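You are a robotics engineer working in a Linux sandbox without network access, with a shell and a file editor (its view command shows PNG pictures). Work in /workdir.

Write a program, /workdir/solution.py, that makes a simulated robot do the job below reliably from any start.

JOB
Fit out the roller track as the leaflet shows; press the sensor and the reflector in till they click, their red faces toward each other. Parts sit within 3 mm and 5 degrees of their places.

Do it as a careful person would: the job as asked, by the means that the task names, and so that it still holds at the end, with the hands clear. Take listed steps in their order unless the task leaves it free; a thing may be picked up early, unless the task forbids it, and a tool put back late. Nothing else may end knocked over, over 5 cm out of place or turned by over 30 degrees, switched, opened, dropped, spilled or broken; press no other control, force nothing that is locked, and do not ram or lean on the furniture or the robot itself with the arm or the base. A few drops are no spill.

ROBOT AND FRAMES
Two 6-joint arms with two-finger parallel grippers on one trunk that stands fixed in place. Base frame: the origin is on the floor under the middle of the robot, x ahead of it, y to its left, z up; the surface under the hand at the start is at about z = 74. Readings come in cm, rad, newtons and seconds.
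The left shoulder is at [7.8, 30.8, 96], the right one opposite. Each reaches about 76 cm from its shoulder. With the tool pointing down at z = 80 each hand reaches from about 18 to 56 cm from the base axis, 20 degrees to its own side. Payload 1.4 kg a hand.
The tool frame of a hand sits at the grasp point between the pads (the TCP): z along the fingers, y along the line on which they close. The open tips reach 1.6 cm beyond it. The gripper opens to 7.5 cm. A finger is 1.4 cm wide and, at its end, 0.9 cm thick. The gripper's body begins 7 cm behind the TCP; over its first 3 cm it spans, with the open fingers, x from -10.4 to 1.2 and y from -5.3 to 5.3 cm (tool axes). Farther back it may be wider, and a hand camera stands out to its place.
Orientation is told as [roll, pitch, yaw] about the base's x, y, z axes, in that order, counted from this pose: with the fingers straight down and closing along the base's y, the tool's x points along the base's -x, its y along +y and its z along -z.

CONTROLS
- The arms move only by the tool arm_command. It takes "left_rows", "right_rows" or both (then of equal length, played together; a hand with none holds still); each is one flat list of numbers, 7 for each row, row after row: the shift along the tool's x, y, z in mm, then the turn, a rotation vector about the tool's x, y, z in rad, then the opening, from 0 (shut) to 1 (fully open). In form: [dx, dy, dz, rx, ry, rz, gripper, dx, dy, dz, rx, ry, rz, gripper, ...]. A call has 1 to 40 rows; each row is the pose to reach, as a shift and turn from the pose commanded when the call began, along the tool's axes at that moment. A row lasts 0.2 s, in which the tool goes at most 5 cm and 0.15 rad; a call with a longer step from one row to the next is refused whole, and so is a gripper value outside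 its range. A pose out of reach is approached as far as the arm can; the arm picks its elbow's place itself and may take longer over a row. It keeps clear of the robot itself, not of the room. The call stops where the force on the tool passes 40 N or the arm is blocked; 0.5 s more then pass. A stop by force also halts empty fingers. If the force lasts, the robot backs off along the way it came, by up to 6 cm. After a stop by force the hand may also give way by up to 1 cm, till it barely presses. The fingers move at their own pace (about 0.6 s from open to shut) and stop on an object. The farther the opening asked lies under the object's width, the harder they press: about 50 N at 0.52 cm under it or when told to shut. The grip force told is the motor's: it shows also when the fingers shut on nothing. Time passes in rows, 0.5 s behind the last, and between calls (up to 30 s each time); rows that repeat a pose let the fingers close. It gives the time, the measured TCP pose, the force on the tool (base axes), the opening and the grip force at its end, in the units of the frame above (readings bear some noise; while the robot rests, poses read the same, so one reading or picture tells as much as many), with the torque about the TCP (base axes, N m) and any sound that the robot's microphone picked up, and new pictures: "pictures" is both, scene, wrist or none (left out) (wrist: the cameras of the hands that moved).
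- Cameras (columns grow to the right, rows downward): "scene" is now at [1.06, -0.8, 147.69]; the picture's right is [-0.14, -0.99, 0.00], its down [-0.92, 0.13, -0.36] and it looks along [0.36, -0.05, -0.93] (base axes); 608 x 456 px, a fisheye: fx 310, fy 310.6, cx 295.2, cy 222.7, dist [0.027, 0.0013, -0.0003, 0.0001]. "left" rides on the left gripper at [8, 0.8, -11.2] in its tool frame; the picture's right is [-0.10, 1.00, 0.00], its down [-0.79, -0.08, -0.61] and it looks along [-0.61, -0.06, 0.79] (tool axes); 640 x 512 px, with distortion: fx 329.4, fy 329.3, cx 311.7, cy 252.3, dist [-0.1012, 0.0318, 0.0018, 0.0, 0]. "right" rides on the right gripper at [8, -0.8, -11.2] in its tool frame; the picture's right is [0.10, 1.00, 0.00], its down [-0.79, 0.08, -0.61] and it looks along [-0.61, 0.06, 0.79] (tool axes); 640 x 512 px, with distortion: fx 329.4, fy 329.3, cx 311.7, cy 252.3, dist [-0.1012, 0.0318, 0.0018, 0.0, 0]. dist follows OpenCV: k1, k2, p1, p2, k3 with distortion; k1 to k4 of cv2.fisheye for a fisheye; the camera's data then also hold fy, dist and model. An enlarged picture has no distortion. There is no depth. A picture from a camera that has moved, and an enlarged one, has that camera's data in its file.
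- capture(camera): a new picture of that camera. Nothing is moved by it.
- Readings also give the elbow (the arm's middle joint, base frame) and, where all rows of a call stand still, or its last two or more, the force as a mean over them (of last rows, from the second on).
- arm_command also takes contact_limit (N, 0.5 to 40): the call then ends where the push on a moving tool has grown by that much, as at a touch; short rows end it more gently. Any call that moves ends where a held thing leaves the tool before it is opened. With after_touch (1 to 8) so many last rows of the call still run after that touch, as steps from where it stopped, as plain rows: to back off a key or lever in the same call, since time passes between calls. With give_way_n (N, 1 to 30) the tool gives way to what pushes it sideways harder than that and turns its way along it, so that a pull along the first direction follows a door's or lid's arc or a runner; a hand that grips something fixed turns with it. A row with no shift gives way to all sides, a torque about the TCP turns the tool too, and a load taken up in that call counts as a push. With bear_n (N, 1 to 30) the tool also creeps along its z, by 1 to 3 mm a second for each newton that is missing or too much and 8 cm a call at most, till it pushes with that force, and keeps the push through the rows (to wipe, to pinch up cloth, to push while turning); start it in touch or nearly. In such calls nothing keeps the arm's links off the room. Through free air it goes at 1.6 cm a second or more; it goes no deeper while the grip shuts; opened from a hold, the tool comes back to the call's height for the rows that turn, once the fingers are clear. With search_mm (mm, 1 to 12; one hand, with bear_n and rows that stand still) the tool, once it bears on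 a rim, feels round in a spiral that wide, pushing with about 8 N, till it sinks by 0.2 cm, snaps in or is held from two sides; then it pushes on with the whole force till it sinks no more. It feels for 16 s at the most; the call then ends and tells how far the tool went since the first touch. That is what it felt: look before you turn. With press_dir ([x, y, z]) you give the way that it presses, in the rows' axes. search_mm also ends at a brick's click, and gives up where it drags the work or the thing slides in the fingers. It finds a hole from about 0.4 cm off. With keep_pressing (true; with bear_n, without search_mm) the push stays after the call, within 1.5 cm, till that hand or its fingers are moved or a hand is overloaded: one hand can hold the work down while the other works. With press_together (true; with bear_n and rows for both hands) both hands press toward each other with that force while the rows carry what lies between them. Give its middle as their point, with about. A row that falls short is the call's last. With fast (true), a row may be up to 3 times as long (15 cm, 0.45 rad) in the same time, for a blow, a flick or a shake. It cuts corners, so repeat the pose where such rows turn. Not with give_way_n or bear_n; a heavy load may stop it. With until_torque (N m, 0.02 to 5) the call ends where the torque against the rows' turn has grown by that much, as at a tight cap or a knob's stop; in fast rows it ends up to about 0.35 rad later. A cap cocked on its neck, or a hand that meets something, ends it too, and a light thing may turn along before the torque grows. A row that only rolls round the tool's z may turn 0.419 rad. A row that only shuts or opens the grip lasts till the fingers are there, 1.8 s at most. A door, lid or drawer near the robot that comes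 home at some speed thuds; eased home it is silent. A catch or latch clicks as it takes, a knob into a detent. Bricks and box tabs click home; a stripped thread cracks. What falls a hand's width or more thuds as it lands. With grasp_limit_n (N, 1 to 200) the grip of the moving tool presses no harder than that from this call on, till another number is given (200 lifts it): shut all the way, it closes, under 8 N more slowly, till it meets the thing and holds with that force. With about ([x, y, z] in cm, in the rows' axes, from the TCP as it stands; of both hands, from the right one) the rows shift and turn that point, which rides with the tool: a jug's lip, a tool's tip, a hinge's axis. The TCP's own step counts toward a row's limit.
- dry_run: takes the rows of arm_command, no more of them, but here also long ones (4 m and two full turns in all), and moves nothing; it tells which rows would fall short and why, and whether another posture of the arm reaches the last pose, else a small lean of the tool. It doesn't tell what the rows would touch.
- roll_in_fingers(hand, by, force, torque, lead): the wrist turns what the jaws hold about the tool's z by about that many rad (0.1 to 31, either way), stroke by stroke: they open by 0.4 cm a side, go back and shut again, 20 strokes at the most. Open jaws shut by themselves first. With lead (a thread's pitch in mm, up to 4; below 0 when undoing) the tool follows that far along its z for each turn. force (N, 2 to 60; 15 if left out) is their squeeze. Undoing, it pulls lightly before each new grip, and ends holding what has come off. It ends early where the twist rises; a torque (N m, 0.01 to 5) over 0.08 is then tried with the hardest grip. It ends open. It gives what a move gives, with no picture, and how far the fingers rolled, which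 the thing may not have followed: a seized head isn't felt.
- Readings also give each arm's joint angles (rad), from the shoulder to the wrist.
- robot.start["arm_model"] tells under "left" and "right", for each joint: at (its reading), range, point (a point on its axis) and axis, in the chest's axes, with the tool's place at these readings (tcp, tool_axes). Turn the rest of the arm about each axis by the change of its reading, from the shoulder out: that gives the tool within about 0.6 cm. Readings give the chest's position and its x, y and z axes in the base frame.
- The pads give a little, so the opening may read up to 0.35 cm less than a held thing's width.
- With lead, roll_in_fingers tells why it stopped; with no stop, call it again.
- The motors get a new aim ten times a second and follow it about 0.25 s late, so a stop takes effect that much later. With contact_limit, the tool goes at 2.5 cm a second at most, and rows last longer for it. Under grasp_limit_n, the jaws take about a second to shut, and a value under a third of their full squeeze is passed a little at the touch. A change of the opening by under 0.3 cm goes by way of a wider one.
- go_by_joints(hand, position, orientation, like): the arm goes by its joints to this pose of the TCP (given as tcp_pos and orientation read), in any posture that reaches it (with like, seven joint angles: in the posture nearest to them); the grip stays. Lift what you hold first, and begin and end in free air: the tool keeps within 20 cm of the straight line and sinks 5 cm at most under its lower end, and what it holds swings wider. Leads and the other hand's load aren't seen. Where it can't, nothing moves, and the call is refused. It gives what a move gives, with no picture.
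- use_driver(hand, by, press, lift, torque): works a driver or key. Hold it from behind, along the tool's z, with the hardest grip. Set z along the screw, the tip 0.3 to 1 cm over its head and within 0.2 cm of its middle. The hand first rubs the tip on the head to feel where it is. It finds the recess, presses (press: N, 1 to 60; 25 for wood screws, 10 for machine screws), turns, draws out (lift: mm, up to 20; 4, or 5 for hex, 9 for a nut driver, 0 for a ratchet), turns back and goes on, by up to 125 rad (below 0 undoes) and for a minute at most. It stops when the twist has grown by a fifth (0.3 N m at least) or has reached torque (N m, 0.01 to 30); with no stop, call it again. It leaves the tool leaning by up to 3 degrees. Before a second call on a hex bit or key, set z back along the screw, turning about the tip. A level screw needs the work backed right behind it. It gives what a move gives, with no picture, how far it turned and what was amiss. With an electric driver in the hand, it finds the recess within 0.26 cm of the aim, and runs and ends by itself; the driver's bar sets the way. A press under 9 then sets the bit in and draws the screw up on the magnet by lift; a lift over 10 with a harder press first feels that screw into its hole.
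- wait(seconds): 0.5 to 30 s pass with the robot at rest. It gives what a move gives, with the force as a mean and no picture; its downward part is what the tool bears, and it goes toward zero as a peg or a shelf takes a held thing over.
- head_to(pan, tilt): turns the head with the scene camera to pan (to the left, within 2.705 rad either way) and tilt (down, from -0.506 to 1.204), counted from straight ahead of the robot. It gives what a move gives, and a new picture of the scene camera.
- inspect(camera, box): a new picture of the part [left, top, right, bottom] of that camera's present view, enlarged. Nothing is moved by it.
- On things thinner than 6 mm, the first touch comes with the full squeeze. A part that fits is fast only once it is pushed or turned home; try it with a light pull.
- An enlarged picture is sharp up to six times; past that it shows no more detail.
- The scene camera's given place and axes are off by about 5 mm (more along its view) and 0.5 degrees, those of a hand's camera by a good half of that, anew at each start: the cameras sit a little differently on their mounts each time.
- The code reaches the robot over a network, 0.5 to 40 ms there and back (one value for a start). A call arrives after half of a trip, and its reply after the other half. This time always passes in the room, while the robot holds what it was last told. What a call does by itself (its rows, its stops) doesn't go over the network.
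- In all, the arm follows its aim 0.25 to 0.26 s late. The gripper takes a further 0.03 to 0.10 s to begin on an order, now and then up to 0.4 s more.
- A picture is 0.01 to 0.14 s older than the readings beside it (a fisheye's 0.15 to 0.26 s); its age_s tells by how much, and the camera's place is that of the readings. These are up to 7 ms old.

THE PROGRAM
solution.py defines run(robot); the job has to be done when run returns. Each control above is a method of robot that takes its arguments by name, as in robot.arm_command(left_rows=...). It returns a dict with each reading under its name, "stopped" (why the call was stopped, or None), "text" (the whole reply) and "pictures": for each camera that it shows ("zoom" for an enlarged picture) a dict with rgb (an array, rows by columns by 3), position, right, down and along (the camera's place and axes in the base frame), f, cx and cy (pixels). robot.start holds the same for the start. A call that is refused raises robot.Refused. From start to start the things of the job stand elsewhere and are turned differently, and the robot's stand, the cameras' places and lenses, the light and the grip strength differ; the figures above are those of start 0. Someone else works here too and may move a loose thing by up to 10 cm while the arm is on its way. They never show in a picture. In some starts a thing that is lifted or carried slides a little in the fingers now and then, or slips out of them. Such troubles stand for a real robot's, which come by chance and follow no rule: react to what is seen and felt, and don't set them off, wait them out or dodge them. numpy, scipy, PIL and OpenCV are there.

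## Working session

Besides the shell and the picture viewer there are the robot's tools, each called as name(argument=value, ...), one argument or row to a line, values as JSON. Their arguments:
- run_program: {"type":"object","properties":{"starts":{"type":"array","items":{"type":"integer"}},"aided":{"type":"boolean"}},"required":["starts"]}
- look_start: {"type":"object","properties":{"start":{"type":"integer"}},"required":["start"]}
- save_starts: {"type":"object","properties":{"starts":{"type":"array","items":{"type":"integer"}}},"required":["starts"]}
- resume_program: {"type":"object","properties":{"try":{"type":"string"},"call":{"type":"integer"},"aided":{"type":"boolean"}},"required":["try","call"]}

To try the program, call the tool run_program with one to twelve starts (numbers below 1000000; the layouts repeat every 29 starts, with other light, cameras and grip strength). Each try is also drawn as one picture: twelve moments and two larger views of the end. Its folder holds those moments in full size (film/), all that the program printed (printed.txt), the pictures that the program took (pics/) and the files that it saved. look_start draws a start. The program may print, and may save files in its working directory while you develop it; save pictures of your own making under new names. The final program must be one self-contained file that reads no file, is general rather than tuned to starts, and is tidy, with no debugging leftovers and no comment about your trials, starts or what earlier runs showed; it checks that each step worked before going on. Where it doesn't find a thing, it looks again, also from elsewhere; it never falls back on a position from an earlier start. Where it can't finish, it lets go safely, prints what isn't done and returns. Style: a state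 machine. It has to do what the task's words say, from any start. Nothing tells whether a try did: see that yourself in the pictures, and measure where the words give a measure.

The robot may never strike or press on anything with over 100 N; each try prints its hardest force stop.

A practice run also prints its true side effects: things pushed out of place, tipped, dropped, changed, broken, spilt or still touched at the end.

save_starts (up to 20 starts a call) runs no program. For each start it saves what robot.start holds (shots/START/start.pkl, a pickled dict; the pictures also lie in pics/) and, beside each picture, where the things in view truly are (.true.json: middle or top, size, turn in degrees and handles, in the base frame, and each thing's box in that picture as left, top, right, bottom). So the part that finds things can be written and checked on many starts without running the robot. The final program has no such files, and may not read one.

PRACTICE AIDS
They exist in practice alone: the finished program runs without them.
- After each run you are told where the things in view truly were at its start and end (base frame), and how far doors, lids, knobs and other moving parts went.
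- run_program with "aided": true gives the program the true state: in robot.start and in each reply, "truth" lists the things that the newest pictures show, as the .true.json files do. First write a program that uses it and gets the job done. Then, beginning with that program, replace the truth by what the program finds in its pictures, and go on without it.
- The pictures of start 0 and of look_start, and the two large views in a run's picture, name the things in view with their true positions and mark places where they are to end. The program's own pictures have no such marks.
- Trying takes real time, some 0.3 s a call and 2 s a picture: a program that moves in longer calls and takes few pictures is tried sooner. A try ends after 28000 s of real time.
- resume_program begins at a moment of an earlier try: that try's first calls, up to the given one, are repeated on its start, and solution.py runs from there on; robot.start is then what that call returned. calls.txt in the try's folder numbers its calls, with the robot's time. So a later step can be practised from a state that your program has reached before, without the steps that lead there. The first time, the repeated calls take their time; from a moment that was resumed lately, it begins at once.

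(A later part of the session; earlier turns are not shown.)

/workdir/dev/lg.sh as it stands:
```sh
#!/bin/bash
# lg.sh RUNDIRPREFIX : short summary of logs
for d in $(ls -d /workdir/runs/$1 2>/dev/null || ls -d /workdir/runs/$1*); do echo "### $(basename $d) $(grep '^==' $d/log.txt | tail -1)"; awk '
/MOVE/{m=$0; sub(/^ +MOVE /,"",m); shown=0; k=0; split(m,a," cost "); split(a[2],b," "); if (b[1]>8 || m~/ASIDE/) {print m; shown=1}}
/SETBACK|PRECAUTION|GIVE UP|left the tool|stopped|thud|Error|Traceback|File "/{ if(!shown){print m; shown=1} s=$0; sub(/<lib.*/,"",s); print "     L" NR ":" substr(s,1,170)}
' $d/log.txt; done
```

run_program(
  starts=[44,48,49,50,54,15,57,85,31,35,36,37],
)

```text
start 44: the program ran to its end; ended at 1663 s after 848 calls; force stops 0; side effects: none; picture: runs/046_start44/film.png
truly, at the start (base frame, cm): steel roller middle [38.0, 5.5, 75.1], turned 28.0 degrees; steel roller middle [43.8, 27.9, 75.7], turned -3.0 degrees; brake roller middle [70.2, 31.3, 75.1], turned 15.0 degrees; steel roller middle [45.5, 39.4, 75.7], turned -90.0 degrees; steel roller middle [74.2, 42.7, 75.1], turned 82.0 degrees; brake roller middle [50.5, 50.2, 75.1], turned 98.0 degrees; steel roller middle [51.6, 26.5, 75.6], turned 2.0 degrees; side guide middle [51.0, -22.3, 74.9], turned 0.0 degrees; side guide middle [56.7, -27.0, 74.9], turned -6.0 degrees; end stop middle [59.7, -34.8, 77.6], turned -90.0 degrees; light sensor middle [39.8, -41.2, 76.1], turned 165.0 degrees; reflector middle [70.2, -40.6, 76.4], turned 76.0 degrees; solenoid valve middle [23.5, -60.0, 76.3], turned -90.0 degrees; blanking block middle [33.5, -60.0, 75.7], turned -90.0 degrees; pallet box middle [45.5, 60.6, 75.8], turned -90.0 degrees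; solenoid valve middle [23.5, -68.0, 76.3], turned -90.0 degrees
truly, at the end (base frame, cm): steel roller middle [49.7, -7.1, 78.5], turned -90.0 degrees; steel roller middle [49.8, 1.0, 78.5], turned -90.0 degrees; brake roller middle [49.7, 8.9, 78.5], turned 90.0 degrees; steel roller middle [49.6, 17.0, 78.5], turned -90.0 degrees; steel roller middle [49.8, 12.9, 78.5], turned 90.0 degrees; brake roller middle [49.7, -3.1, 78.5], turned 90.0 degrees; steel roller middle [49.7, 4.9, 78.5], turned -90.0 degrees; side guide middle [54.9, 5.0, 80.4], turned 90.0 degrees; side guide middle [44.5, 5.0, 80.4], turned 90.0 degrees; end stop middle [49.7, -10.6, 79.8], turned -90.0 degrees; light sensor middle [42.0, -7.0, 81.5], turned -90.0 degrees; solenoid valve middle [23.5, -60.0, 76.3], turned -90.0 degrees; solenoid valve middle [23.5, -68.0, 76.3], turned -90.0 degrees; blanking block middle [33.5, -60.0, 75.7], turned -90.0 degrees; solenoid valve middle [33.5, -68.0, 76.3], turned -90.0 degrees
Setback: the brake roller did not go in.
Setback: the steel roller slipped out of the fingers.
Setback: the reflector did not go in.
Setback: the reflector did not go in.
Setback: the reflector did not go in.
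Setback: the reflector did not go in.
Setback: the reflector did not go in.
The roller track is fitted out.

start 48: the program ran to its end; ended at 1182 s after 613 calls; force stops 0; side effects: none; picture: runs/046_start48/film.png
truly, at the start (base frame, cm): steel roller middle [54.0, 19.4, 75.1], turned 107.0 degrees; steel roller middle [45.5, 39.2, 75.7], turned -90.0 degrees; brake roller middle [76.3, 29.0, 75.1], turned 98.0 degrees; steel roller middle [47.6, 44.9, 75.1], turned -104.0 degrees; brake roller middle [43.6, 21.0, 75.6], turned -2.0 degrees; steel roller middle [37.0, 34.9, 75.1], turned -172.0 degrees; side guide middle [36.7, -35.5, 74.9], turned -92.0 degrees; side guide middle [56.9, -32.8, 74.9], turned 3.0 degrees; end stop middle [59.7, -39.8, 77.6], turned -90.0 degrees; light sensor middle [47.2, -23.8, 76.1], turned -57.0 degrees; reflector middle [38.4, -16.7, 76.4], turned 110.0 degrees; solenoid valve middle [23.5, -65.0, 76.3], turned -90.0 degrees; blanking block middle [33.5, -65.0, 75.7], turned -90.0 degrees; solenoid valve middle [43.5, -69.0, 76.3], turned -90.0 degrees; solenoid valve middle [33.5, -73.0, 76.3], turned -90.0 degrees; solenoid valve middle [23.5, -73.0, 76.3], turned -90.0 degrees
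truly, at the end (base frame, cm): steel roller middle [49.7, 8.0, 78.5], turned 90.0 degrees; steel roller middle [49.6, 12.0, 78.5], turned -90.0 degrees; brake roller middle [49.6, 4.0, 78.5], turned 90.0 degrees; steel roller middle [49.8, -4.1, 78.5], turned 90.0 degrees; steel roller middle [49.7, -12.0, 78.5], turned -90.0 degrees; brake roller middle [49.6, -8.0, 78.5], turned 90.0 degrees; steel roller middle [49.8, -0.1, 78.5], turned -90.0 degrees; side guide middle [54.9, 0.0, 80.4], turned 90.0 degrees; side guide middle [44.5, 0.0, 80.4], turned 90.0 degrees; end stop middle [49.6, -15.6, 79.8], turned -90.0 degrees; light sensor middle [42.0, -12.0, 81.5], turned -90.0 degrees; reflector middle [57.0, -12.0, 81.8], turned -90.0 degrees; solenoid valve middle [23.5, -65.0, 76.3], turned -90.0 degrees; solenoid valve middle [23.5, -73.0, 76.3], turned -90.0 degrees; blanking block middle [33.5, -65.0, 75.7], turned -90.0 degrees; solenoid valve middle [33.5, -73.0, 76.3], turned -90.0 degrees
The roller track is fitted out.

start 49: the program ran to its end; ended at 1184 s after 657 calls; force stops 0; side effects: none; picture: runs/046_start49/film.png
truly, at the start (base frame, cm): steel roller middle [34.1, 28.3, 75.8], turned 152.0 degrees; steel roller middle [35.1, 51.8, 75.7], turned 85.0 degrees; brake roller middle [43.9, 32.8, 75.7], turned 26.0 degrees; steel roller middle [54.7, 42.2, 75.1], turned 145.0 degrees; steel roller middle [27.0, 23.9, 75.9], turned -180.0 degrees; brake roller middle [30.5, 39.6, 75.7], turned -90.0 degrees; steel roller middle [45.0, 56.9, 75.1], turned -58.0 degrees; side guide middle [46.6, -18.0, 74.9], turned -5.0 degrees; side guide middle [42.1, -23.9, 74.9], turned -6.0 degrees; end stop middle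 [44.7, -29.8, 77.6], turned -90.0 degrees; light sensor middle [38.8, -36.0, 76.1], turned -7.0 degrees; reflector middle [34.2, 3.4, 77.2], turned 58.0 degrees; solenoid valve middle [28.5, -59.0, 76.3], turned -90.0 degrees; blanking block middle [18.5, -55.0, 75.7], turned -90.0 degrees; solenoid valve middle [8.5, -55.0, 76.3], turned -90.0 degrees; pallet box middle [30.5, 65.6, 75.8], turned -90.0 degrees
truly, at the end (base frame, cm): steel roller middle [34.8, -2.1, 78.5], turned 90.0 degrees; steel roller middle [34.7, 21.9, 78.5], turned 90.0 degrees; brake roller middle [34.6, 14.0, 78.5], turned 90.0 degrees; steel roller middle [34.8, 5.9, 78.5], turned 90.0 degrees; steel roller middle [34.8, 17.9, 78.5], turned 90.0 degrees; brake roller middle [34.6, 2.0, 78.5], turned -90.0 degrees; steel roller middle [34.8, 9.9, 78.5], turned -90.0 degrees; side guide middle [39.9, 10.0, 80.4], turned 90.0 degrees; side guide middle [29.5, 10.0, 80.4], turned 90.0 degrees; end stop middle [34.6, -5.6, 79.8], turned -90.0 degrees; light sensor middle [27.0, -2.0, 81.5], turned -90.0 degrees; reflector middle [42.0, -2.0, 81.8], turned -91.0 degrees; solenoid valve middle [8.5, -55.0, 76.3], turned -90.0 degrees; solenoid valve middle [8.5, -63.0, 76.3], turned -90.0 degrees; blanking block middle [18.5, -55.0, 75.7], turned -90.0 degrees; solenoid valve middle [18.5, -63.0, 76.3], turned -90.0 degrees
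The roller track is fitted out.

start 50: the program ran to its end; ended at 1105 s after 621 calls; force stops 0; side effects: none; picture: runs/046_start50/film.png
truly, at the start (base frame, cm): steel roller middle [63.4, 26.9, 75.1], turned 86.0 degrees; steel roller middle [41.3, 43.0, 75.6], turned 171.0 degrees; brake roller middle [53.3, 22.6, 75.7], turned -17.0 degrees; steel roller middle [51.5, 46.2, 75.1], turned 86.0 degrees; steel roller middle [52.9, 39.2, 75.7], turned -90.0 degrees; brake roller middle [33.0, 16.7, 75.1], turned -2.0 degrees; steel roller middle [52.9, 34.4, 75.7], turned -90.0 degrees; side guide middle [57.4, -28.7, 74.9], turned 2.0 degrees; side guide middle [47.4, -34.2, 74.9], turned -3.0 degrees; end stop middle [54.7, -39.8, 77.6], turned -90.0 degrees; light sensor middle [43.0, -46.6, 76.1], turned 18.0 degrees; reflector middle [71.4, -36.9, 76.4], turned 111.0 degrees; pallet box middle [40.5, 55.6, 75.8], turned -90.0 degrees; pallet box middle [40.5, 60.8, 75.8], turned -90.0 degrees; pallet box middle [40.5, 66.0, 75.8], turned -90.0 degrees; blanking block middle [28.5, -65.0, 75.7], turned -90.0 degrees
truly, at the end (base frame, cm): steel roller middle [44.8, -12.0, 78.5], turned 90.0 degrees; steel roller middle [44.8, 12.0, 78.5], turned 90.0 degrees; brake roller middle [44.7, 4.0, 78.5], turned -90.0 degrees; steel roller middle [44.6, 8.0, 78.5], turned 90.0 degrees; steel roller middle [44.7, -4.0, 78.5], turned -90.0 degrees; brake roller middle [44.7, -8.0, 78.5], turned -90.0 degrees; steel roller middle [44.6, 0.0, 78.5], turned -90.0 degrees; side guide middle [49.9, 0.1, 80.4], turned 90.0 degrees; side guide middle [39.5, 0.0, 80.4], turned 90.0 degrees; end stop middle [44.8, -15.6, 79.8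], turned -90.0 degrees; light sensor middle [37.0, -12.0, 81.5], turned -89.0 degrees; reflector middle [52.0, -12.0, 81.8], turned -89.0 degrees; solenoid valve middle [18.5, -65.0, 76.3], turned -90.0 degrees; solenoid valve middle [18.5, -73.0, 76.3], turned -90.0 degrees; blanking block middle [28.5, -65.0, 75.7], turned -90.0 degrees; solenoid valve middle [28.5, -73.0, 76.3], turned -90.0 degrees
Setback: the side guide does not sit right.
The roller track is fitted out.

start 54: the program ran to its end; ended at 993 s after 568 calls; force stops 0; side effects: none; picture: runs/046_start54/film.png
truly, at the start (base frame, cm): steel roller middle [23.4, 28.9, 75.4], turned 164.0 degrees; steel roller middle [45.0, 42.4, 75.8], turned -108.0 degrees; brake roller middle [32.5, 26.1, 75.9], turned 175.0 degrees; steel roller middle [29.3, 54.2, 75.1], turned -100.0 degrees; steel roller middle [40.6, 53.9, 75.4], turned 55.0 degrees; brake roller middle [30.5, 39.6, 75.7], turned -90.0 degrees; steel roller middle [44.0, 29.3, 75.4], turned 18.0 degrees; side guide middle [38.4, -17.7, 74.9], turned -179.0 degrees; side guide middle [34.7, -23.9, 74.9], turned -179.0 degrees; end stop middle [44.7, -29.8, 77.6], turned -90.0 degrees; light sensor middle [33.0, -1.6, 76.9], turned -112.0 degrees; reflector middle [58.4, -19.2, 76.4], turned 164.0 degrees; leaflet middle [59.6, 9.4, 87.3], turned -90.0 degrees; solenoid valve middle [18.5, -63.0, 76.3], turned -90.0 degrees; solenoid valve middle [8.5, -55.0, 76.3], turned -90.0 degrees; pallet box middle [30.5, 65.6, 75.8], turned -90.0 degrees
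truly, at the end (base frame, cm): steel roller middle [34.7, 18.0, 78.5], turned 90.0 degrees; steel roller middle [34.7, 22.0, 78.5], turned -90.0 degrees; brake roller middle [34.7, 2.0, 78.5], turned 90.0 degrees; steel roller middle [34.7, 10.0, 78.5], turned -90.0 degrees; steel roller middle [34.7, 6.0, 78.5], turned 90.0 degrees; brake roller middle [34.6, 14.0, 78.5], turned -90.0 degrees; steel roller middle [34.7, -2.0, 78.5], turned 90.0 degrees; side guide middle [39.9, 10.0, 80.4], turned -90.0 degrees; side guide middle [29.5, 10.0, 80.4], turned -90.0 degrees; end stop middle [34.6, -5.6, 79.8], turned -90.0 degrees; light sensor middle [27.0, -2.0, 81.5], turned -90.0 degrees; reflector middle [42.0, -2.0, 81.8], turned -89.0 degrees; solenoid valve middle [8.5, -55.0, 76.3], turned -90.0 degrees; solenoid valve middle [8.5, -63.0, 76.3], turned -90.0 degrees; blanking block middle [18.5, -55.0, 75.7], turned -90.0 degrees; solenoid valve middle [18.5, -63.0, 76.3], turned -90.0 degrees
The roller track is fitted out.

start 15: the program ran to its end; ended at 1232 s after 648 calls; force stops 0; side effects: none; picture: runs/046_start15/film.png
truly, at the start (base frame, cm): steel roller middle [38.0, 5.5, 75.1], turned 28.0 degrees; steel roller middle [43.8, 27.9, 75.7], turned -3.0 degrees; brake roller middle [70.2, 31.3, 75.1], turned 15.0 degrees; steel roller middle [45.5, 39.4, 75.7], turned -90.0 degrees; steel roller middle [74.2, 42.7, 75.1], turned 82.0 degrees; brake roller middle [50.5, 50.2, 75.1], turned 98.0 degrees; steel roller middle [51.6, 26.5, 75.6], turned 2.0 degrees; side guide middle [51.0, -22.3, 74.9], turned 0.0 degrees; side guide middle [56.7, -27.0, 74.9], turned -6.0 degrees; end stop middle [59.7, -34.8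, 77.6], turned -90.0 degrees; light sensor middle [39.8, -41.2, 76.1], turned 165.0 degrees; reflector middle [70.2, -40.6, 76.4], turned 76.0 degrees; solenoid valve middle [23.5, -60.0, 76.3], turned -90.0 degrees; blanking block middle [33.5, -60.0, 75.7], turned -90.0 degrees; solenoid valve middle [23.5, -68.0, 76.3], turned -90.0 degrees; solenoid valve middle [33.5, -68.0, 76.3], turned -90.0 degrees
truly, at the end (base frame, cm): steel roller middle [49.8, -7.0, 78.5], turned -90.0 degrees; steel roller middle [49.6, 4.9, 78.5], turned -90.0 degrees; brake roller middle [49.8, 8.9, 78.5], turned 90.0 degrees; steel roller middle [49.7, 16.9, 78.5], turned -90.0 degrees; steel roller middle [49.8, 12.9, 78.5], turned 90.0 degrees; brake roller middle [49.7, -3.1, 78.5], turned 90.0 degrees; steel roller middle [49.7, 1.0, 78.5], turned 90.0 degrees; side guide middle [54.9, 5.0, 80.4], turned 90.0 degrees; side guide middle [44.5, 5.0, 80.4], turned 90.0 degrees; end stop middle [49.6, -10.6, 79.8], turned -90.0 degrees; light sensor middle [42.0, -7.0, 81.5], turned -90.0 degrees; reflector middle [57.0, -7.0, 81.8], turned -90.0 degrees; solenoid valve middle [23.5, -60.0, 76.3], turned -90.0 degrees; solenoid valve middle [23.5, -68.0, 76.3], turned -90.0 degrees; blanking block middle [33.5, -60.0, 75.7], turned -90.0 degrees; solenoid valve middle [33.5, -68.0, 76.3], turned -90.0 degrees
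The roller track is fitted out.

start 57: the program ran to its end; ended at 1055 s after 589 calls; force stops 0; side effects: none; picture: runs/046_start57/film.png
truly, at the start (base frame, cm): steel roller middle [48.1, 24.3, 75.1], turned 71.0 degrees; steel roller middle [43.0, 6.1, 75.9], turned 173.0 degrees; brake roller middle [48.9, 51.0, 75.1], turned -76.0 degrees; steel roller middle [40.5, 39.4, 75.7], turned -90.0 degrees; steel roller middle [52.9, 44.2, 75.7], turned -90.0 degrees; brake roller middle [36.2, 46.4, 75.7], turned -57.0 degrees; steel roller middle [67.8, 37.7, 75.1], turned -32.0 degrees; side guide middle [45.9, -26.8, 74.9], turned -2.0 degrees; side guide middle [60.3, -40.4, 74.9], turned 177.0 degrees; end stop middle [54.7, -34.8, 77.6], turned -90.0 degrees; light sensor middle [42.3, -18.3, 76.1], turned -148.0 degrees; reflector middle [37.7, -40.8, 76.4], turned -172.0 degrees; blanking block middle [28.5, -60.0, 75.7], turned -90.0 degrees; solenoid valve middle [18.5, -60.0, 76.3], turned -90.0 degrees; solenoid valve middle [38.5, -64.0, 76.3], turned -90.0 degrees; solenoid valve middle [28.5, -68.0, 76.3], turned -90.0 degrees
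truly, at the end (base frame, cm): steel roller middle [44.7, 5.0, 78.5], turned 90.0 degrees; steel roller middle [44.8, 17.0, 78.5], turned -90.0 degrees; brake roller middle [44.8, -3.0, 78.5], turned -90.0 degrees; steel roller middle [44.7, 1.0, 78.5], turned -90.0 degrees; steel roller middle [44.8, -7.0, 78.5], turned -90.0 degrees; brake roller middle [44.6, 9.0, 78.5], turned -90.0 degrees; steel roller middle [44.8, 13.0, 78.5], turned -90.0 degrees; side guide middle [39.5, 5.0, 80.4], turned 90.0 degrees; side guide middle [49.9, 5.1, 80.4], turned -90.0 degrees; end stop middle [44.6, -10.6, 79.8], turned -90.0 degrees; light sensor middle [37.0, -7.0, 81.5], turned -90.0 degrees; reflector middle [52.0, -7.0, 81.8], turned -90.0 degrees; solenoid valve middle [18.5, -60.0, 76.3], turned -90.0 degrees; solenoid valve middle [18.5, -68.0, 76.3], turned -90.0 degrees; blanking block middle [28.5, -60.0, 75.7], turned -90.0 degrees; solenoid valve middle [28.5, -68.0, 76.3], turned -90.0 degrees
The roller track is fitted out.

start 85: the program ran to its end; ended at 1516 s after 810 calls; force stops 0; side effects: none; picture: runs/046_start85/film.png
truly, at the start (base frame, cm): steel roller middle [46.3, 24.3, 75.1], turned -163.0 degrees; steel roller middle [22.1, 43.8, 75.1], turned 4.0 degrees; brake roller middle [32.4, 36.8, 75.7], turned -72.0 degrees; steel roller middle [34.2, 25.9, 75.9], turned 5.0 degrees; steel roller middle [48.4, 53.9, 75.4], turned -51.0 degrees; brake roller middle [59.1, 43.5, 75.1], turned 44.0 degrees; steel roller middle [42.9, 44.4, 75.7], turned -90.0 degrees; side guide middle [39.1, -18.9, 74.9], turned 0.0 degrees; side guide middle [38.7, -22.1, 74.9], turned -1.0 degrees; end stop middle [44.7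, -29.8, 77.6], turned -90.0 degrees; light sensor middle [29.5, -25.0, 75.5], turned -1.0 degrees; reflector middle [31.4, -13.2, 76.4], turned -76.0 degrees; leaflet middle [59.2, 7.1, 87.3], turned -90.0 degrees; pallet box middle [30.5, 65.6, 75.8], turned -90.0 degrees
truly, at the end (base frame, cm): steel roller middle [34.8, 10.0, 78.5], turned -90.0 degrees; steel roller middle [34.8, 18.1, 78.5], turned -90.0 degrees; brake roller middle [34.6, 1.9, 78.5], turned -90.0 degrees; steel roller middle [34.7, 5.9, 78.5], turned 90.0 degrees; steel roller middle [34.8, 21.9, 78.5], turned -90.0 degrees; brake roller middle [34.8, 13.9, 78.5], turned 90.0 degrees; steel roller middle [34.7, -2.1, 78.5], turned -90.0 degrees; side guide middle [39.9, 10.0, 80.4], turned 90.0 degrees; side guide middle [29.5, 10.0, 80.4], turned 90.0 degrees; end stop middle [34.6, -5.5, 79.8], turned -90.0 degrees; light sensor middle [27.0, -2.0, 81.5], turned -90.0 degrees; reflector middle [42.0, -2.0, 81.8], turned -90.0 degrees; solenoid valve middle [8.5, -55.0, 76.3], turned -90.0 degrees; solenoid valve middle [8.5, -63.0, 76.3], turned -90.0 degrees; blanking block middle [18.5, -55.0, 75.7], turned -90.0 degrees; solenoid valve middle [18.5, -63.0, 76.3], turned -90.0 degrees
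Setback: the steel roller did not go in.
Setback: the steel roller did not go in.
Setback: the steel roller did not go in.
Setback: the steel roller did not go in.
Setback: the steel roller did not go in.
Setback: the steel roller did not go in.
The roller track is fitted out.

start 31: the program ran to its end; ended at 1290 s after 669 calls; force stops 0; side effects: none; picture: runs/046_start31/film.png
truly, at the start (base frame, cm): steel roller middle [50.9, 3.3, 75.9], turned 153.0 degrees; steel roller middle [55.7, 40.3, 75.1], turned 63.0 degrees; brake roller middle [66.7, 23.2, 75.1], turned 1.0 degrees; steel roller middle [45.4, 15.3, 75.1], turned -101.0 degrees; steel roller middle [42.4, 39.9, 75.1], turned -97.0 degrees; brake roller middle [53.3, 24.8, 75.7], turned -101.0 degrees; steel roller middle [57.9, -2.2, 75.9], turned -13.0 degrees; side guide middle [53.5, -31.1, 74.9], turned -1.0 degrees; side guide middle [55.4, -34.8, 74.9], turned -1.0 degrees; end stop middle [59.7, -44.8, 77.6], turned -90.0 degrees; light sensor middle [44.1, -53.1, 76.1], turned 59.0 degrees; reflector middle [49.5, -40.6, 76.4], turned 150.0 degrees; pallet box middle [45.5, 50.6, 75.8], turned -90.0 degrees; pallet box middle [45.5, 55.8, 75.8], turned -90.0 degrees; pallet box middle [45.5, 61.0, 75.8], turned -90.0 degrees; pallet box middle [45.5, 66.2, 75.8], turned -90.0 degrees
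truly, at the end (base frame, cm): steel roller middle [49.7, 3.0, 78.5], turned -90.0 degrees; steel roller middle [49.8, 6.9, 78.5], turned 90.0 degrees; brake roller middle [49.8, -1.0, 78.5], turned 90.0 degrees; steel roller middle [49.8, -17.0, 78.5], turned -90.0 degrees; steel roller middle [49.8, -5.0, 78.5], turned -90.0 degrees; brake roller middle [49.8, -13.0, 78.5], turned -90.0 degrees; steel roller middle [49.8, -9.0, 78.5], turned 90.0 degrees; side guide middle [44.5, -5.0, 80.4], turned 90.0 degrees; side guide middle [54.9, -5.0, 80.4], turned 90.0 degrees; end stop middle [49.6, -20.6, 79.8], turned -90.0 degrees; light sensor middle [42.0, -17.0, 81.5], turned -90.0 degrees; reflector middle [57.0, -17.0, 81.8], turned -89.0 degrees; solenoid valve middle [23.5, -70.0, 76.3], turned -90.0 degrees; solenoid valve middle [23.5, -78.0, 76.3], turned -90.0 degrees; blanking block middle [33.5, -70.0, 75.7], turned -90.0 degrees; solenoid valve middle [33.5, -78.0, 76.3], turned -90.0 degrees
Setback: the steel roller is hard to see in the hand.
The roller track is fitted out.

start 35: the program ran to its end; ended at 949 s after 532 calls; force stops 0; side effects: none; picture: runs/046_start35/film.png
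truly, at the start (base frame, cm): steel roller middle [26.6, 14.7, 75.1], turned -176.0 degrees; steel roller middle [33.0, 48.4, 75.1], turned -110.0 degrees; brake roller middle [39.6, -5.4, 75.9], turned 152.0 degrees; steel roller middle [60.2, 28.5, 75.1], turned -11.0 degrees; steel roller middle [43.1, 43.6, 75.5], turned 139.0 degrees; brake roller middle [33.7, 31.8, 75.7], turned 1.0 degrees; steel roller middle [38.5, 19.8, 75.1], turned -89.0 degrees; side guide middle [50.7, -28.6, 74.9], turned 2.0 degrees; side guide middle [42.0, -34.1, 74.9], turned 4.0 degrees; end stop middle [49.7, -39.8, 77.6], turned -90.0 degrees; light sensor middle [28.6, -42.5, 76.1], turned 31.0 degrees; reflector middle [31.2, -28.5, 76.4], turned 113.0 degrees; blanking block middle [23.5, -65.0, 75.7], turned -90.0 degrees; solenoid valve middle [33.5, -69.0, 76.3], turned -90.0 degrees; solenoid valve middle [23.5, -73.0, 76.3], turned -90.0 degrees; leaflet middle [62.6, -3.1, 87.3], turned -89.0 degrees
truly, at the end (base frame, cm): steel roller middle [39.9, -12.0, 78.5], turned 90.0 degrees; steel roller middle [39.7, 8.0, 78.5], turned -90.0 degrees; brake roller middle [39.8, -8.0, 78.5], turned 90.0 degrees; steel roller middle [39.6, 12.0, 78.5], turned 90.0 degrees; steel roller middle [39.8, -4.0, 78.5], turned 90.0 degrees; brake roller middle [39.7, 4.0, 78.5], turned 90.0 degrees; steel roller middle [39.7, 0.0, 78.5], turned -90.0 degrees; side guide middle [44.9, 0.0, 80.4], turned 90.0 degrees; side guide middle [34.5, 0.0, 80.4], turned 90.0 degrees; end stop middle [39.7, -15.6, 79.8], turned -90.0 degrees; light sensor middle [32.0, -12.0, 81.5], turned -90.0 degrees; reflector middle [47.0, -12.0, 81.8], turned -90.0 degrees; solenoid valve middle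 [13.5, -65.0, 76.3], turned -90.0 degrees; solenoid valve middle [13.5, -73.0, 76.3], turned -90.0 degrees; blanking block middle [23.5, -65.0, 75.7], turned -90.0 degrees; solenoid valve middle [23.5, -73.0, 76.3], turned -90.0 degrees
The roller track is fitted out.

start 36: the program ran to its end; ended at 1136 s after 634 calls; force stops 0; side effects: none; picture: runs/046_start36/film.png
truly, at the start (base frame, cm): steel roller middle [36.3, 42.5, 75.6], turned 162.0 degrees; steel roller middle [70.2, 27.2, 75.1], turned 162.0 degrees; brake roller middle [38.3, 19.7, 75.1], turned 80.0 degrees; steel roller middle [40.5, 34.4, 75.7], turned -90.0 degrees; steel roller middle [52.6, 43.9, 75.4], turned 132.0 degrees; brake roller middle [46.9, 16.8, 75.9], turned 180.0 degrees; steel roller middle [54.0, 28.0, 75.7], turned 0.0 degrees; side guide middle [51.2, -27.7, 74.9], turned 1.0 degrees; side guide middle [50.2, -32.8, 74.9], turned 6.0 degrees; end stop middle [54.7, -39.8, 77.6], turned -90.0 degrees; light sensor middle [34.3, -13.0, 76.1], turned -134.0 degrees; reflector middle [32.9, -41.4, 76.4], turned -133.0 degrees; blanking block middle [28.5, -65.0, 75.7], turned -90.0 degrees; solenoid valve middle [38.5, -69.0, 76.3], turned -90.0 degrees; solenoid valve middle [28.5, -73.0, 76.3], turned -90.0 degrees; pallet box middle [40.5, 55.6, 75.8], turned -90.0 degrees
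truly, at the end (base frame, cm): steel roller middle [44.7, -4.0, 78.5], turned 90.0 degrees; steel roller middle [44.8, -12.0, 78.5], turned -90.0 degrees; brake roller middle [44.7, -8.0, 78.5], turned 90.0 degrees; steel roller middle [44.7, 12.0, 78.5], turned -90.0 degrees; steel roller middle [44.8, 0.0, 78.5], turned 90.0 degrees; brake roller middle [44.7, 4.0, 78.5], turned 90.0 degrees; steel roller middle [44.7, 8.0, 78.5], turned 90.0 degrees; side guide middle [49.9, 0.1, 80.4], turned 90.0 degrees; side guide middle [39.5, 0.0, 80.4], turned 90.0 degrees; end stop middle [44.7, -15.6, 79.8], turned -90.0 degrees; light sensor middle [37.0, -12.0, 81.5], turned -90.0 degrees; reflector middle [52.0, -12.0, 81.8], turned -90.0 degrees; solenoid valve middle [18.5, -65.0, 76.3], turned -90.0 degrees; solenoid valve middle [18.5, -73.0, 76.3], turned -90.0 degrees; blanking block middle [28.5, -65.0, 75.7], turned -90.0 degrees; solenoid valve middle [28.5, -73.0, 76.3], turned -90.0 degrees
The roller track is fitted out.

start 37: the program ran to its end; ended at 1103 s after 588 calls; force stops 0; side effects: none; picture: runs/046_start37/film.png
truly, at the start (base frame, cm): steel roller middle [34.1, 11.3, 75.1], turned 2.0 degrees; steel roller middle [37.1, 41.4, 75.1], turned 88.0 degrees; brake roller middle [63.5, 22.1, 75.1], turned -134.0 degrees; steel roller middle [47.7, 37.8, 75.6], turned 9.0 degrees; steel roller middle [53.4, 25.5, 75.7], turned -17.0 degrees; brake roller middle [43.1, -6.9, 75.9], turned 171.0 degrees; steel roller middle [47.3, 14.2, 75.1], turned 107.0 degrees; side guide middle [47.0, -31.4, 74.9], turned 0.0 degrees; side guide middle [58.5, -38.8, 74.9], turned -8.0 degrees; end stop middle [54.7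, -44.8, 77.6], turned -90.0 degrees; light sensor middle [38.5, -36.4, 76.1], turned -170.0 degrees; reflector middle [55.8, -16.1, 76.4], turned 101.0 degrees; blanking block middle [28.5, -70.0, 75.7], turned -90.0 degrees; solenoid valve middle [18.5, -70.0, 76.3], turned -90.0 degrees; solenoid valve middle [38.5, -74.0, 76.3], turned -90.0 degrees; solenoid valve middle [28.5, -78.0, 76.3], turned -90.0 degrees
truly, at the end (base frame, cm): steel roller middle [44.8, -17.0, 78.5], turned -90.0 degrees; steel roller middle [44.7, 6.9, 78.5], turned 90.0 degrees; brake roller middle [44.7, -13.0, 78.5], turned -90.0 degrees; steel roller middle [44.8, 2.9, 78.5], turned 90.0 degrees; steel roller middle [44.6, -5.0, 78.5], turned -90.0 degrees; brake roller middle [44.7, -1.0, 78.5], turned -90.0 degrees; steel roller middle [44.8, -9.0, 78.5], turned 90.0 degrees; side guide middle [49.9, -5.0, 80.4], turned 90.0 degrees; side guide middle [39.5, -5.0, 80.4], turned 90.0 degrees; end stop middle [44.7, -20.6, 79.8], turned -90.0 degrees; light sensor middle [37.0, -17.0, 81.5], turned -90.0 degrees; reflector middle [52.0, -17.0, 81.8], turned -90.0 degrees; solenoid valve middle [18.5, -70.0, 76.3], turned -90.0 degrees; solenoid valve middle [18.5, -78.0, 76.3], turned -90.0 degrees; blanking block middle [28.5, -70.0, 75.7], turned -90.0 degrees; solenoid valve middle [28.5, -78.0, 76.3], turned -90.0 degrees
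The roller track is fitted out.
```

```bash
cd /workdir; bash dev/lg.sh '046_start*' | cut -c1-150
```

```text
### 046_start15 == finish call 648 t 1232 real 1385
brake roller left from [20.5 27.6 1.1] to [21.6 28.3 1.1] SWING -35 haul 2 cost 24.8 tilt 45/45 spin 0 pad [-2.2 0.0] depth 1.70 gap 2.50/0.00
brake roller left from [20.4 27.4 1.1] to [0.0 5.3 4.5] cost 11.4 tilt 45/45 spin 6 pad [-0.8 0.0] depth 1.75 gap 1.30/1.30
steel roller left from [24.4 39.0 1.1] to [24.4 39.0 1.1] SWING 0 haul 5 cost 19.4 tilt 47/47 spin 0 pad [-2.9 0.0] depth 1.70 gap 1.30/0.00
steel roller left from [19.6 38.0 1.1] to [0.0 9.3 4.5] cost 8.3 tilt 44/45 spin 0 pad [0.0 0.0] depth 1.40 gap 1.30/0.50
reflector right from [20.7 -44.3 2.9] to [1.3 -38.5 1.8] ASIDE cost 5.8 tilt 44/45 spin 0 pad [-0.6 0.0] depth 1.11 gap 1.30/1.30
### 046_start31 == finish call 669 t 1290 real 1360
steel roller left from [1.2 9.6 1.9] to [-5.2 31.1 1.7] ASIDE cost 17.3 tilt 16/15 spin -6 pad [-1.6 0.0] depth 1.25 gap 0.50/1.30
brake roller right from [0.0 5.3 4.5] to [0.0 -6.7 4.5] cost 18.8 tilt 15/15 spin 0 pad [0.0 0.0] depth 0.80 gap 1.30/1.30
brake roller left from [17.0 29.5 1.1] to [0.0 5.3 4.5] cost 16.4 tilt 29/22 spin 19 pad [0.0 0.0] depth 1.75 gap 0.25/1.30
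steel roller right from [-4.4 21.6 1.2] to [0.0 -10.7 4.5] cost 8.3 tilt 37/37 spin 6 pad [0.0 0.0] depth 1.75 gap 0.80/0.50
steel roller left from [8.2 4.1 1.9] to [-4.2 29.1 1.7] ASIDE cost 55.4 tilt 15/7 spin -13 pad [5.1 0.0] depth 1.26 gap 0.10/1.30
     L585:  # SETBACK the steel roller is hard to see in the hand
### 046_start35 == finish call 532 t 949 real 1096
steel roller left from [-6.8 49.8 1.1] to [0.0 9.3 4.5] cost 14.7 tilt 20/15 spin 13 pad [1.6 0.0] depth 1.75 gap 0.80/0.50
sensor right from [-11.3 -41.0 2.6] to [-7.4 -10.7 6.2] cost 5.7 tilt 15/15 spin 0 pad [0.0 0.9] depth 2.10 gap 1.30/1.30
     L759:  # PRECAUTION look at the reflector
### 046_start36 == finish call 634 t 1136 real 1222
brake roller left from [-6.5 21.0 1.1] to [0.0 -6.7 4.5] cost 8.2 tilt 22/22 spin 0 pad [-1.6 0.0] depth 1.75 gap 0.80/1.30
steel roller left from [25.5 28.5 1.0] to [8.5 38.1 1.7] ASIDE cost 42.7 tilt 26/0 spin 25 pad [-3.3 0.0] depth 1.55 gap 0.12/1.30
sensor right from [-10.2 -12.0 2.6] to [-4.0 -38.5 1.8] ASIDE cost 7.2 tilt 30/29 spin 0 pad [-0.3 0.0] depth 1.91 gap 0.25/1.30
     L783:  # PRECAUTION ('seek', 
sensor right from [-10.2 -12.1 2.2] to [-4.0 -38.5 1.8] ASIDE cost 9.3 tilt 53/52 spin 1 pad [0.0 1.5] depth 3.40 gap 1.30/1.30
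### 046_start37 == finish call 588 t 1103 real 1298
brake roller left from [-1.6 -0.6 1.9] to [0.0 5.3 4.5] cost 11.6 tilt 30/29 spin -6 pad [-1.6 0.0] depth 1.55 gap 0.50/1.30
steel roller left from [2.7 20.5 1.1] to [0.0 -2.7 4.5] cost 9.8 tilt 30/29 spin -6 pad [-0.8 0.0] depth 1.75 gap 0.80/0.50
reflector right from [11.0 -9.8 2.9] to [1.3 -38.5 1.8] ASIDE cost 1.9 tilt 22/22 spin 0 pad [-0.2 0.0] depth 1.77 gap 1.30/1.30
     L781:  # PRECAUTION ('seek', 
reflector right from [11.0 -9.8 2.9] to [1.3 -38.5 1.8] ASIDE cost 6.1 tilt 22/22 spin 0 pad [-0.2 0.0] depth 1.77 gap 1.30/1.30
     L848:  # PRECAUTION look at the reflector
### 046_start44 == finish call 848 t 1663 real 1614
brake roller left from [20.5 27.6 1.1] to [21.6 28.3 1.1] SWING -35 haul 2 cost 24.6 tilt 45/45 spin 0 pad [-2.2 0.0] depth 1.70 gap 2.50/0.00
brake roller left from [20.4 27.5 1.1] to [0.0 5.3 4.5] cost 8.3 tilt 45/45 spin 6 pad [-0.8 0.0] depth 1.75 gap 1.30/1.30
     L190:  # SETBACK the brake roller did not go in
steel roller left from [1.8 22.8 1.7] to [0.0 -2.7 4.5] cost 3.7 tilt 15/22 spin 0 pad [0.0 0.0] depth 1.25 gap 1.30/0.50
     L385:  # SETBACK the steel roller slipped out of the fingers
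     L387:  c258 l n28  at[1.60 23.33 10.61] lag[-47.30 29.49 15.18] w0.01 F[-1 -0 -1] stopped in row 1 (left hand): the held thing left the tool; the
steel roller left from [24.4 39.0 1.1] to [24.4 39.0 1.1] SWING 0 haul 5 cost 19.2 tilt 47/47 spin 0 pad [-2.9 0.0] depth 1.70 gap 1.30/0.00
steel roller left from [19.5 38.0 1.1] to [0.0 9.3 4.5] cost 8.1 tilt 44/45 spin 0 pad [0.0 0.0] depth 1.40 gap 1.30/0.50
reflector right from [20.6 -44.3 2.9] to [1.3 -38.5 1.8] ASIDE cost 5.7 tilt 44/45 spin 0 pad [-0.6 0.0] depth 1.11 gap 1.30/1.30
reflector right from [1.5 -38.4 3.8] to [7.4 -10.7 6.2] cost 4.6 tilt 52/52 spin 0 pad [0.0 1.3] depth 2.50 gap 1.30/1.30
     L1037:  # SETBACK the reflector did not go in
     L1076:  # SETBACK the reflector did not go in
     L1117:  # SETBACK the reflector did not go in
     L1159:  # SETBACK the reflector did not go in
     L1199:  # SETBACK the reflector did not go in
### 046_start48 == finish call 613 t 1182 real 1342
brake roller left from [26.6 30.4 1.1] to [0.0 5.3 4.5] cost 13.4 tilt 45/45 spin -6 pad [-1.6 0.0] depth 1.55 gap 0.80/1.30
steel roller left from [4.3 20.6 1.1] to [0.0 9.3 4.5] cost 10.2 tilt 10/7 spin -6 pad [-1.6 0.0] depth 1.55 gap 0.80/0.50
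steel roller right from [0.0 -2.7 4.5] to [0.0 -10.7 4.5] cost 28.9 tilt 15/15 spin 0 pad [0.0 0.0] depth 1.10 gap 0.50/0.50
steel roller left from [17.9 44.2 1.1] to [0.0 -2.7 4.5] cost 20.5 tilt 29/22 spin 19 pad [-0.8 0.0] depth 1.75 gap 0.25/0.50
side guide right from [-13.1 -34.1 1.0] to [5.2 1.3 6.4] cost 8.5 tilt 30/29 spin 0 pad [0.0 -5.4] depth 1.35 gap 1.30/1.30
reflector right from [-11.3 -15.4 2.9] to [1.3 -38.5 1.8] ASIDE cost -0.2 tilt 14/15 spin 0 pad [0.0 -0.2] depth 0.90 gap 1.30/1.30
### 046_start49 == finish call 657 t 1183 real 1308
steel roller left from [-0.6 19.7 1.8] to [-0.3 48.0 1.1] ASIDE cost 8.6 tilt 10/7 spin 0 pad [0.0 0.0] depth 1.10 gap 1.30/0.80
     L40:  # PRECAUTION ('new grip', 
steel roller left from [-0.6 19.6 1.4] to [-0.3 48.0 1.1] ASIDE cost 10.1 tilt 7/0 spin 6 pad [1.6 0.0] depth 0.95 gap 1.30/0.80
reflector right from [-0.5 -5.3 3.7] to [1.3 -38.5 1.8] ASIDE cost -0.8 tilt 0/0 spin 0 pad [0.0 0.0] depth 1.28 gap 1.30/0.80
steel roller left from [-7.7 15.1 1.9] to [21.1 36.1 1.1] ASIDE cost 15.7 tilt 14/15 spin 0 pad [3.3 0.0] depth 1.10 gap 1.30/1.30
### 046_start50 == finish call 621 t 1104 real 1176
side guide right from [2.7 -32.9 1.0] to [-5.2 1.3 6.4] cost 1.7 tilt 0/0 spin 0 pad [0.0 -3.2] depth 1.20 gap 0.80/1.30
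     L623:  # SETBACK the side guide does not sit right
reflector right from [26.7 -35.7 2.9] to [1.3 -38.5 1.8] ASIDE cost 4.8 tilt 52/52 spin 0 pad [-1.0 0.0] depth 2.50 gap 1.30/1.30
### 046_start54 == finish call 568 t 993 real 1156
sensor right from [-1.4 -10.5 3.5] to [-4.0 -38.5 1.8] ASIDE cost -0.4 tilt 0/0 spin 0 pad [0.0 0.0] depth 1.35 gap 0.80/1.30
steel roller left from [-11.3 20.3 1.5] to [0.0 9.3 4.5] cost 10.2 tilt 19/7 spin 13 pad [0.0 0.0] depth 1.25 gap 0.80/0.50
sensor right from [-3.9 -38.6 3.3] to [-7.4 -10.7 6.2] cost 0.4 tilt 7/7 spin 0 pad [-0.0 0.0] depth 0.96 gap 1.30/0.80
     L829:  # PRECAUTION look at the reflector
### 046_start57 == finish call 589 t 1054 real 1200
steel roller left from [-1.7 2.3 1.9] to [8.5 29.1 1.7] ASIDE cost 19.6 tilt 20/15 spin -13 pad [-3.3 0.0] depth 1.75 gap 0.80/1.30
steel roller left from [3.5 20.5 1.1] to [0.0 1.3 4.5] cost 9.2 tilt 15/15 spin 0 pad [-2.5 0.0] depth 1.55 gap 0.80/0.50
steel roller left from [23.2 34.0 1.0] to [0.0 9.3 4.5] cost 13.5 tilt 38/37 spin -6 pad [1.6 0.0] depth 1.75 gap 1.30/0.50
### 046_start85 == finish call 810 t 1515 real 1497
steel roller left from [-0.5 17.2 1.9] to [-7.1 47.0 1.1] ASIDE cost 7.7 tilt 7/7 spin 0 pad [0.0 0.0] depth 1.10 gap 0.80/0.80
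steel roller left from [-12.6 35.1 1.1] to [0.0 9.3 4.5] cost 13.3 tilt 16/15 spin -6 pad [0.0 0.0] depth 1.40 gap 0.80/0.12
     L533:  # SETBACK the steel roller did not go in
     L572:  # SETBACK the steel roller did not go in
     L611:  # SETBACK the steel roller did not go in
     L650:  # SETBACK the steel roller did not go in
     L689:  # SETBACK the steel roller did not go in
     L728:  # SETBACK the steel roller did not go in
sensor right from [-5.1 -33.3 1.0] to [13.3 -26.9 1.0] ASIDE cost 18.6 tilt 7/7 spin -2 pad [2.7 0.0] depth 3.82 gap 1.30/1.30
sensor right from [13.5 -28.7 1.1] to [-4.0 -38.5 1.8] ASIDE cost 6.7 tilt 52/37 spin 0 pad [0.3 0.0] depth 1.95 gap 1.30/1.30
```

View /workdir/runs/046_start44/film.png

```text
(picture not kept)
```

```bash
cd /workdir
sed -n '955,1270p' runs/046_start44/log.txt | grep -v "^  c\|locate" | cut -c1-150 | head -120
```

```text
  # inserted [0.02 0.06 -0.12][0.0 0.1 -0.2]
  # inserted [0.02 0.06 -0.12][0.0 0.1 -0.2]
  # inserted [0.02 0.06 -0.12][0.0 0.1 -0.2]
  f207 held reflector e0.57 p0.70 s0.71 at[1.46 -38.46 1.91][0.9 -0.2 179.9] sd[0.073 0.018 0.019]
  # seen [-0.12 -0.09 -0.12][-0.1 -0.6 0.1]
== release call 644 t 1254 real 1384
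== check call 647 t 1261 real 1386
  f209 part reflector e0.54 p0.84 s1.00 at[1.47 -38.44 1.92][0.2 -0.4 -180.0] sd[0.043 0.017 0.031]
  # placed [-0.13 -0.11 -0.13][0.2 0.1 -0.0]
== choose call 648 t 1261 real 1388
  MOVE reflector right from [1.5 -38.4 3.8] to [7.4 -10.7 6.2] cost 4.6 tilt 52/52 spin 0 pad [0.0 1.3] depth 2.50 gap 1.30/1.30
== approach call 648 t 1261 real 1388
  f211 part reflector e0.55 p0.70 s0.78 at[1.44 -38.89 1.66][0.2 0.3 179.7] sd[0.019 0.121 0.055]
== grasp call 651 t 1267 real 1391
  f213 part reflector e0.45 p0.70 s1.00 at[1.47 -38.95 1.70][0.3 0.0 -179.7] sd[0.022 0.122 0.034]
  # at grip [0.14 0.03 -0.09][0.0 -0.1 -0.2]
== carry call 661 t 1284 real 1398
== align call 666 t 1304 real 1408
  f215 held reflector e0.62 p0.72 s0.67 at[7.46 -10.93 8.96][0.7 -0.1 0.4] sd[0.011 0.160 0.041]
  # align [-0.06 0.27 -0.85][-0.7 0.1 -0.4]
  f217 held reflector e0.60 p0.70 s0.68 at[7.44 -10.69 8.08][-0.5 0.2 -1.0] sd[0.012 0.150 0.044]
  # align [-0.04 -0.04 -0.78][0.5 -0.2 1.0]
  # at entry [0.07 -0.02 0.20][0.2 -0.2 -0.0]
== insert call 676 t 1318 real 1418
  # inserted [-0.05 -0.07 -0.62][-0.5 -0.0 -0.1]
  # inserted [-0.17 -0.12 -0.63][-0.7 0.8 -0.2]
  # inserted [-0.02 0.01 -0.65][-0.1 0.2 -0.0]
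  f219 held reflector e0.62 p0.70 s0.71 at[7.53 -11.27 7.15][-1.3 -1.4 -0.7] sd[0.013 0.105 0.064]
  # seen [-0.13 0.57 -0.95][1.3 1.4 0.7]
== back_out call 690 t 1353 real 1436
  # SETBACK the reflector did not go in
== align call 691 t 1355 real 1438
  f221 held reflector e0.66 p0.70 s0.96 at[7.39 -11.59 8.99][-3.6 1.0 1.5] sd[0.015 0.113 0.082]
  # align [-0.05 0.68 -0.90][3.6 -1.0 -1.5]
  f223 held reflector e0.68 p0.70 s0.96 at[7.45 -11.01 8.06][-1.9 -0.1 -0.1] sd[0.013 0.081 0.048]
  # align [-0.04 0.20 -0.77][1.9 0.1 0.1]
  # at entry [0.06 -0.07 -0.09][-0.2 -0.1 -0.0]
== insert call 701 t 1370 real 1447
  # inserted [-0.08 -0.06 -0.75][-0.6 0.2 -0.1]
  # inserted [-0.00 -0.12 -0.69][-0.6 0.2 -0.2]
  # inserted [-0.03 0.02 -0.75][-0.0 0.3 -0.1]
  f225 held reflector e0.63 p0.70 s0.82 at[7.45 -10.86 6.90][-5.8 0.3 -0.3] sd[0.027 0.098 0.042]
  # seen [-0.05 0.16 -0.70][5.8 -0.3 0.3]
== back_out call 715 t 1404 real 1465
  # SETBACK the reflector did not go in
== align call 716 t 1407 real 1467
  f227 held reflector e0.61 p0.70 s0.95 at[7.38 -11.05 8.48][-6.4 1.1 -0.3] sd[0.012 0.104 0.029]
  # align [-0.05 -0.19 -0.40][6.4 -1.1 0.3]
  f229 held reflector e0.67 p0.70 s0.94 at[7.29 -10.71 8.14][0.5 -0.2 0.1] sd[0.012 0.097 0.030]
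  # align [0.11 -0.11 -0.84][-0.5 0.2 -0.1]
  # at entry [0.08 -0.00 0.06][0.0 -0.1 -0.0]
== insert call 728 t 1425 real 1477
  # inserted [-0.01 -0.11 -0.66][-0.4 -0.1 -0.2]
  # inserted [0.05 -0.08 -0.63][-0.3 0.3 0.1]
  # inserted [-0.00 0.10 -0.61][0.0 0.3 -0.1]
  f231 held reflector e0.58 p0.70 s0.82 at[7.44 -10.98 6.78][-0.4 -0.2 -0.3] sd[0.021 0.112 0.034]
  # seen [-0.04 0.28 -0.58][0.4 0.2 0.3]
== back_out call 742 t 1459 real 1495
  # SETBACK the reflector did not go in
== align call 743 t 1462 real 1497
  f233 held reflector e0.70 p0.70 s0.95 at[7.28 -11.01 8.23][5.9 0.4 0.5] sd[0.013 0.096 0.055]
  # align [0.10 0.80 -0.09][-5.9 -0.4 -0.5]
  f235 held reflector e0.58 p0.70 s0.95 at[7.26 -10.94 7.28][-7.4 0.7 -0.8] sd[0.013 0.104 0.029]
  # align [0.11 -0.05 0.01][7.4 -0.7 0.8]
  # at entry [0.04 -0.09 0.02][-0.0 0.1 0.2]
== insert call 754 t 1478 real 1507
  # inserted [-0.02 -0.15 -0.63][-0.8 0.1 -0.1]
  # inserted [0.01 -0.12 -0.62][-0.6 0.1 0.0]
  # inserted [-0.01 -0.02 -0.60][-0.2 -0.1 -0.1]
  f237 held reflector e0.63 p0.70 s0.76 at[7.46 -10.46 6.86][0.5 -0.2 0.1] sd[0.021 0.115 0.036]
  # seen [-0.06 -0.24 -0.66][-0.5 0.2 -0.1]
== back_out call 770 t 1516 real 1526
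  # SETBACK the reflector did not go in
== align call 771 t 1519 real 1527
  f239 held reflector e0.68 p0.70 s0.95 at[7.23 -10.75 8.15][-0.3 0.7 0.2] sd[0.013 0.090 0.028]
  # align [0.12 0.03 -0.05][0.3 -0.7 -0.2]
  f241 held reflector e0.68 p0.70 s0.95 at[7.41 -10.66 8.17][-0.4 -0.0 -0.1] sd[0.012 0.089 0.027]
  # align [-0.01 -0.07 -0.87][0.4 0.0 0.1]
  # at entry [-0.04 -0.08 -0.11][-0.1 0.3 -0.0]
== insert call 783 t 1537 real 1538
  # inserted [0.01 -0.11 -0.66][-0.7 0.1 -0.1]
  # inserted [0.03 -0.14 -0.62][-0.5 0.1 -0.3]
  # inserted [-0.03 0.02 -0.59][0.1 0.1 -0.0]
  f243 held reflector e0.64 p0.70 s0.76 at[7.45 -10.64 6.84][0.1 -0.1 -0.2] sd[0.019 0.114 0.035]
  # seen [-0.05 -0.06 -0.64][-0.1 0.1 0.2]
== back_out call 796 t 1570 real 1555
  # SETBACK the reflector did not go in
== align call 797 t 1573 real 1556
  f245 held reflector e0.68 p0.70 s0.95 at[7.06 -10.81 8.07][-0.2 1.5 0.1] sd[0.012 0.091 0.029]
  # align [0.25 -0.20 0.03][0.2 -1.5 -0.1]
  f247 held reflector e0.67 p0.70 s0.95 at[7.52 -10.77 8.22][0.4 -0.5 -0.0] sd[0.012 0.099 0.030]
  # align [-0.10 -0.21 -0.91][-0.4 0.5 0.0]
  # at entry [0.04 0.01 0.05][0.1 -0.0 0.0]
== insert call 810 t 1592 real 1567
  # inserted [-0.05 0.02 -0.57][-0.4 0.1 -0.2]
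  # inserted [-0.05 0.09 -0.52][-0.8 0.3 -0.2]
  # inserted [0.01 0.08 -0.12][0.5 -0.2 0.2]
  f249 held reflector e0.65 p0.70 s0.71 at[7.38 -10.86 6.38][4.2 0.4 -0.3] sd[0.050 0.185 0.150]
  # seen [0.02 0.16 -0.18][-4.2 -0.4 0.3]
== press call 825 t 1628 real 1587
  # pulled [-0.10 0.14 0.64][-4.0 -1.2 0.4]
== release call 834 t 1649 real 1600
== check call 837 t 1655 real 1603
  f251 part reflector e0.49 p0.70 s0.80 at[7.82 -10.43 5.23][0.7 -3.4 0.0] sd[0.044 0.215 0.062]
  # placed [-0.42 -0.27 0.97][-0.7 3.4 -0.0]
== choose call 838 t 1655 real 1604
== verify call 838 t 1655 real 1604
  f252 verify brake roller e0.64 p1.00 s0.53 at[0.02 -6.76 4.46][0.1 0.0 -0.1] sd[0.097 0.016 0.123]
  f253 verify steel roller e0.66 p1.00 s0.52 at[-0.00 13.29 4.47][0.0 0.0 0.2] sd[0.096 0.032 0.120]
  f254 verify steel roller e0.66 p1.00 s0.53 at[0.04 -10.75 4.49][-0.0 -0.1 -0.0] sd[0.097 0.018 0.122]
  f255 verify brake roller e0.64 p1.00 s0.53 at[0.04 5.26 4.47][0.2 -0.1 0.0] sd[0.097 0.022 0.122]
  f256 verify steel roller e0.66 p1.00 s0.53 at[0.04 1.25 4.48][-0.1 -0.1 -0.1] sd[0.097 0.017 0.122]
  f257 verify steel roller e0.66 p1.00 s0.53 at[0.06 -2.72 4.50][-0.0 -0.2 -0.2] sd[0.097 0.014 0.122]
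  f258 verify side guide e0.77 p0.96 s1.00 at[5.22 1.29 6.45][0.5 -1.0 0.6] sd[0.061 0.027 0.079]
  f259 verify side guide e0.81 p0.97 s0.92 at[-5.15 1.30 6.43][0.7 -1.7 0.5] sd[0.051 0.027 0.081]
  f260 verify end stop e0.74 p1.00 s0.75 at[0.02 -14.29 5.76][-0.1 0.0 0.3] sd[0.091 0.021 0.119]
```

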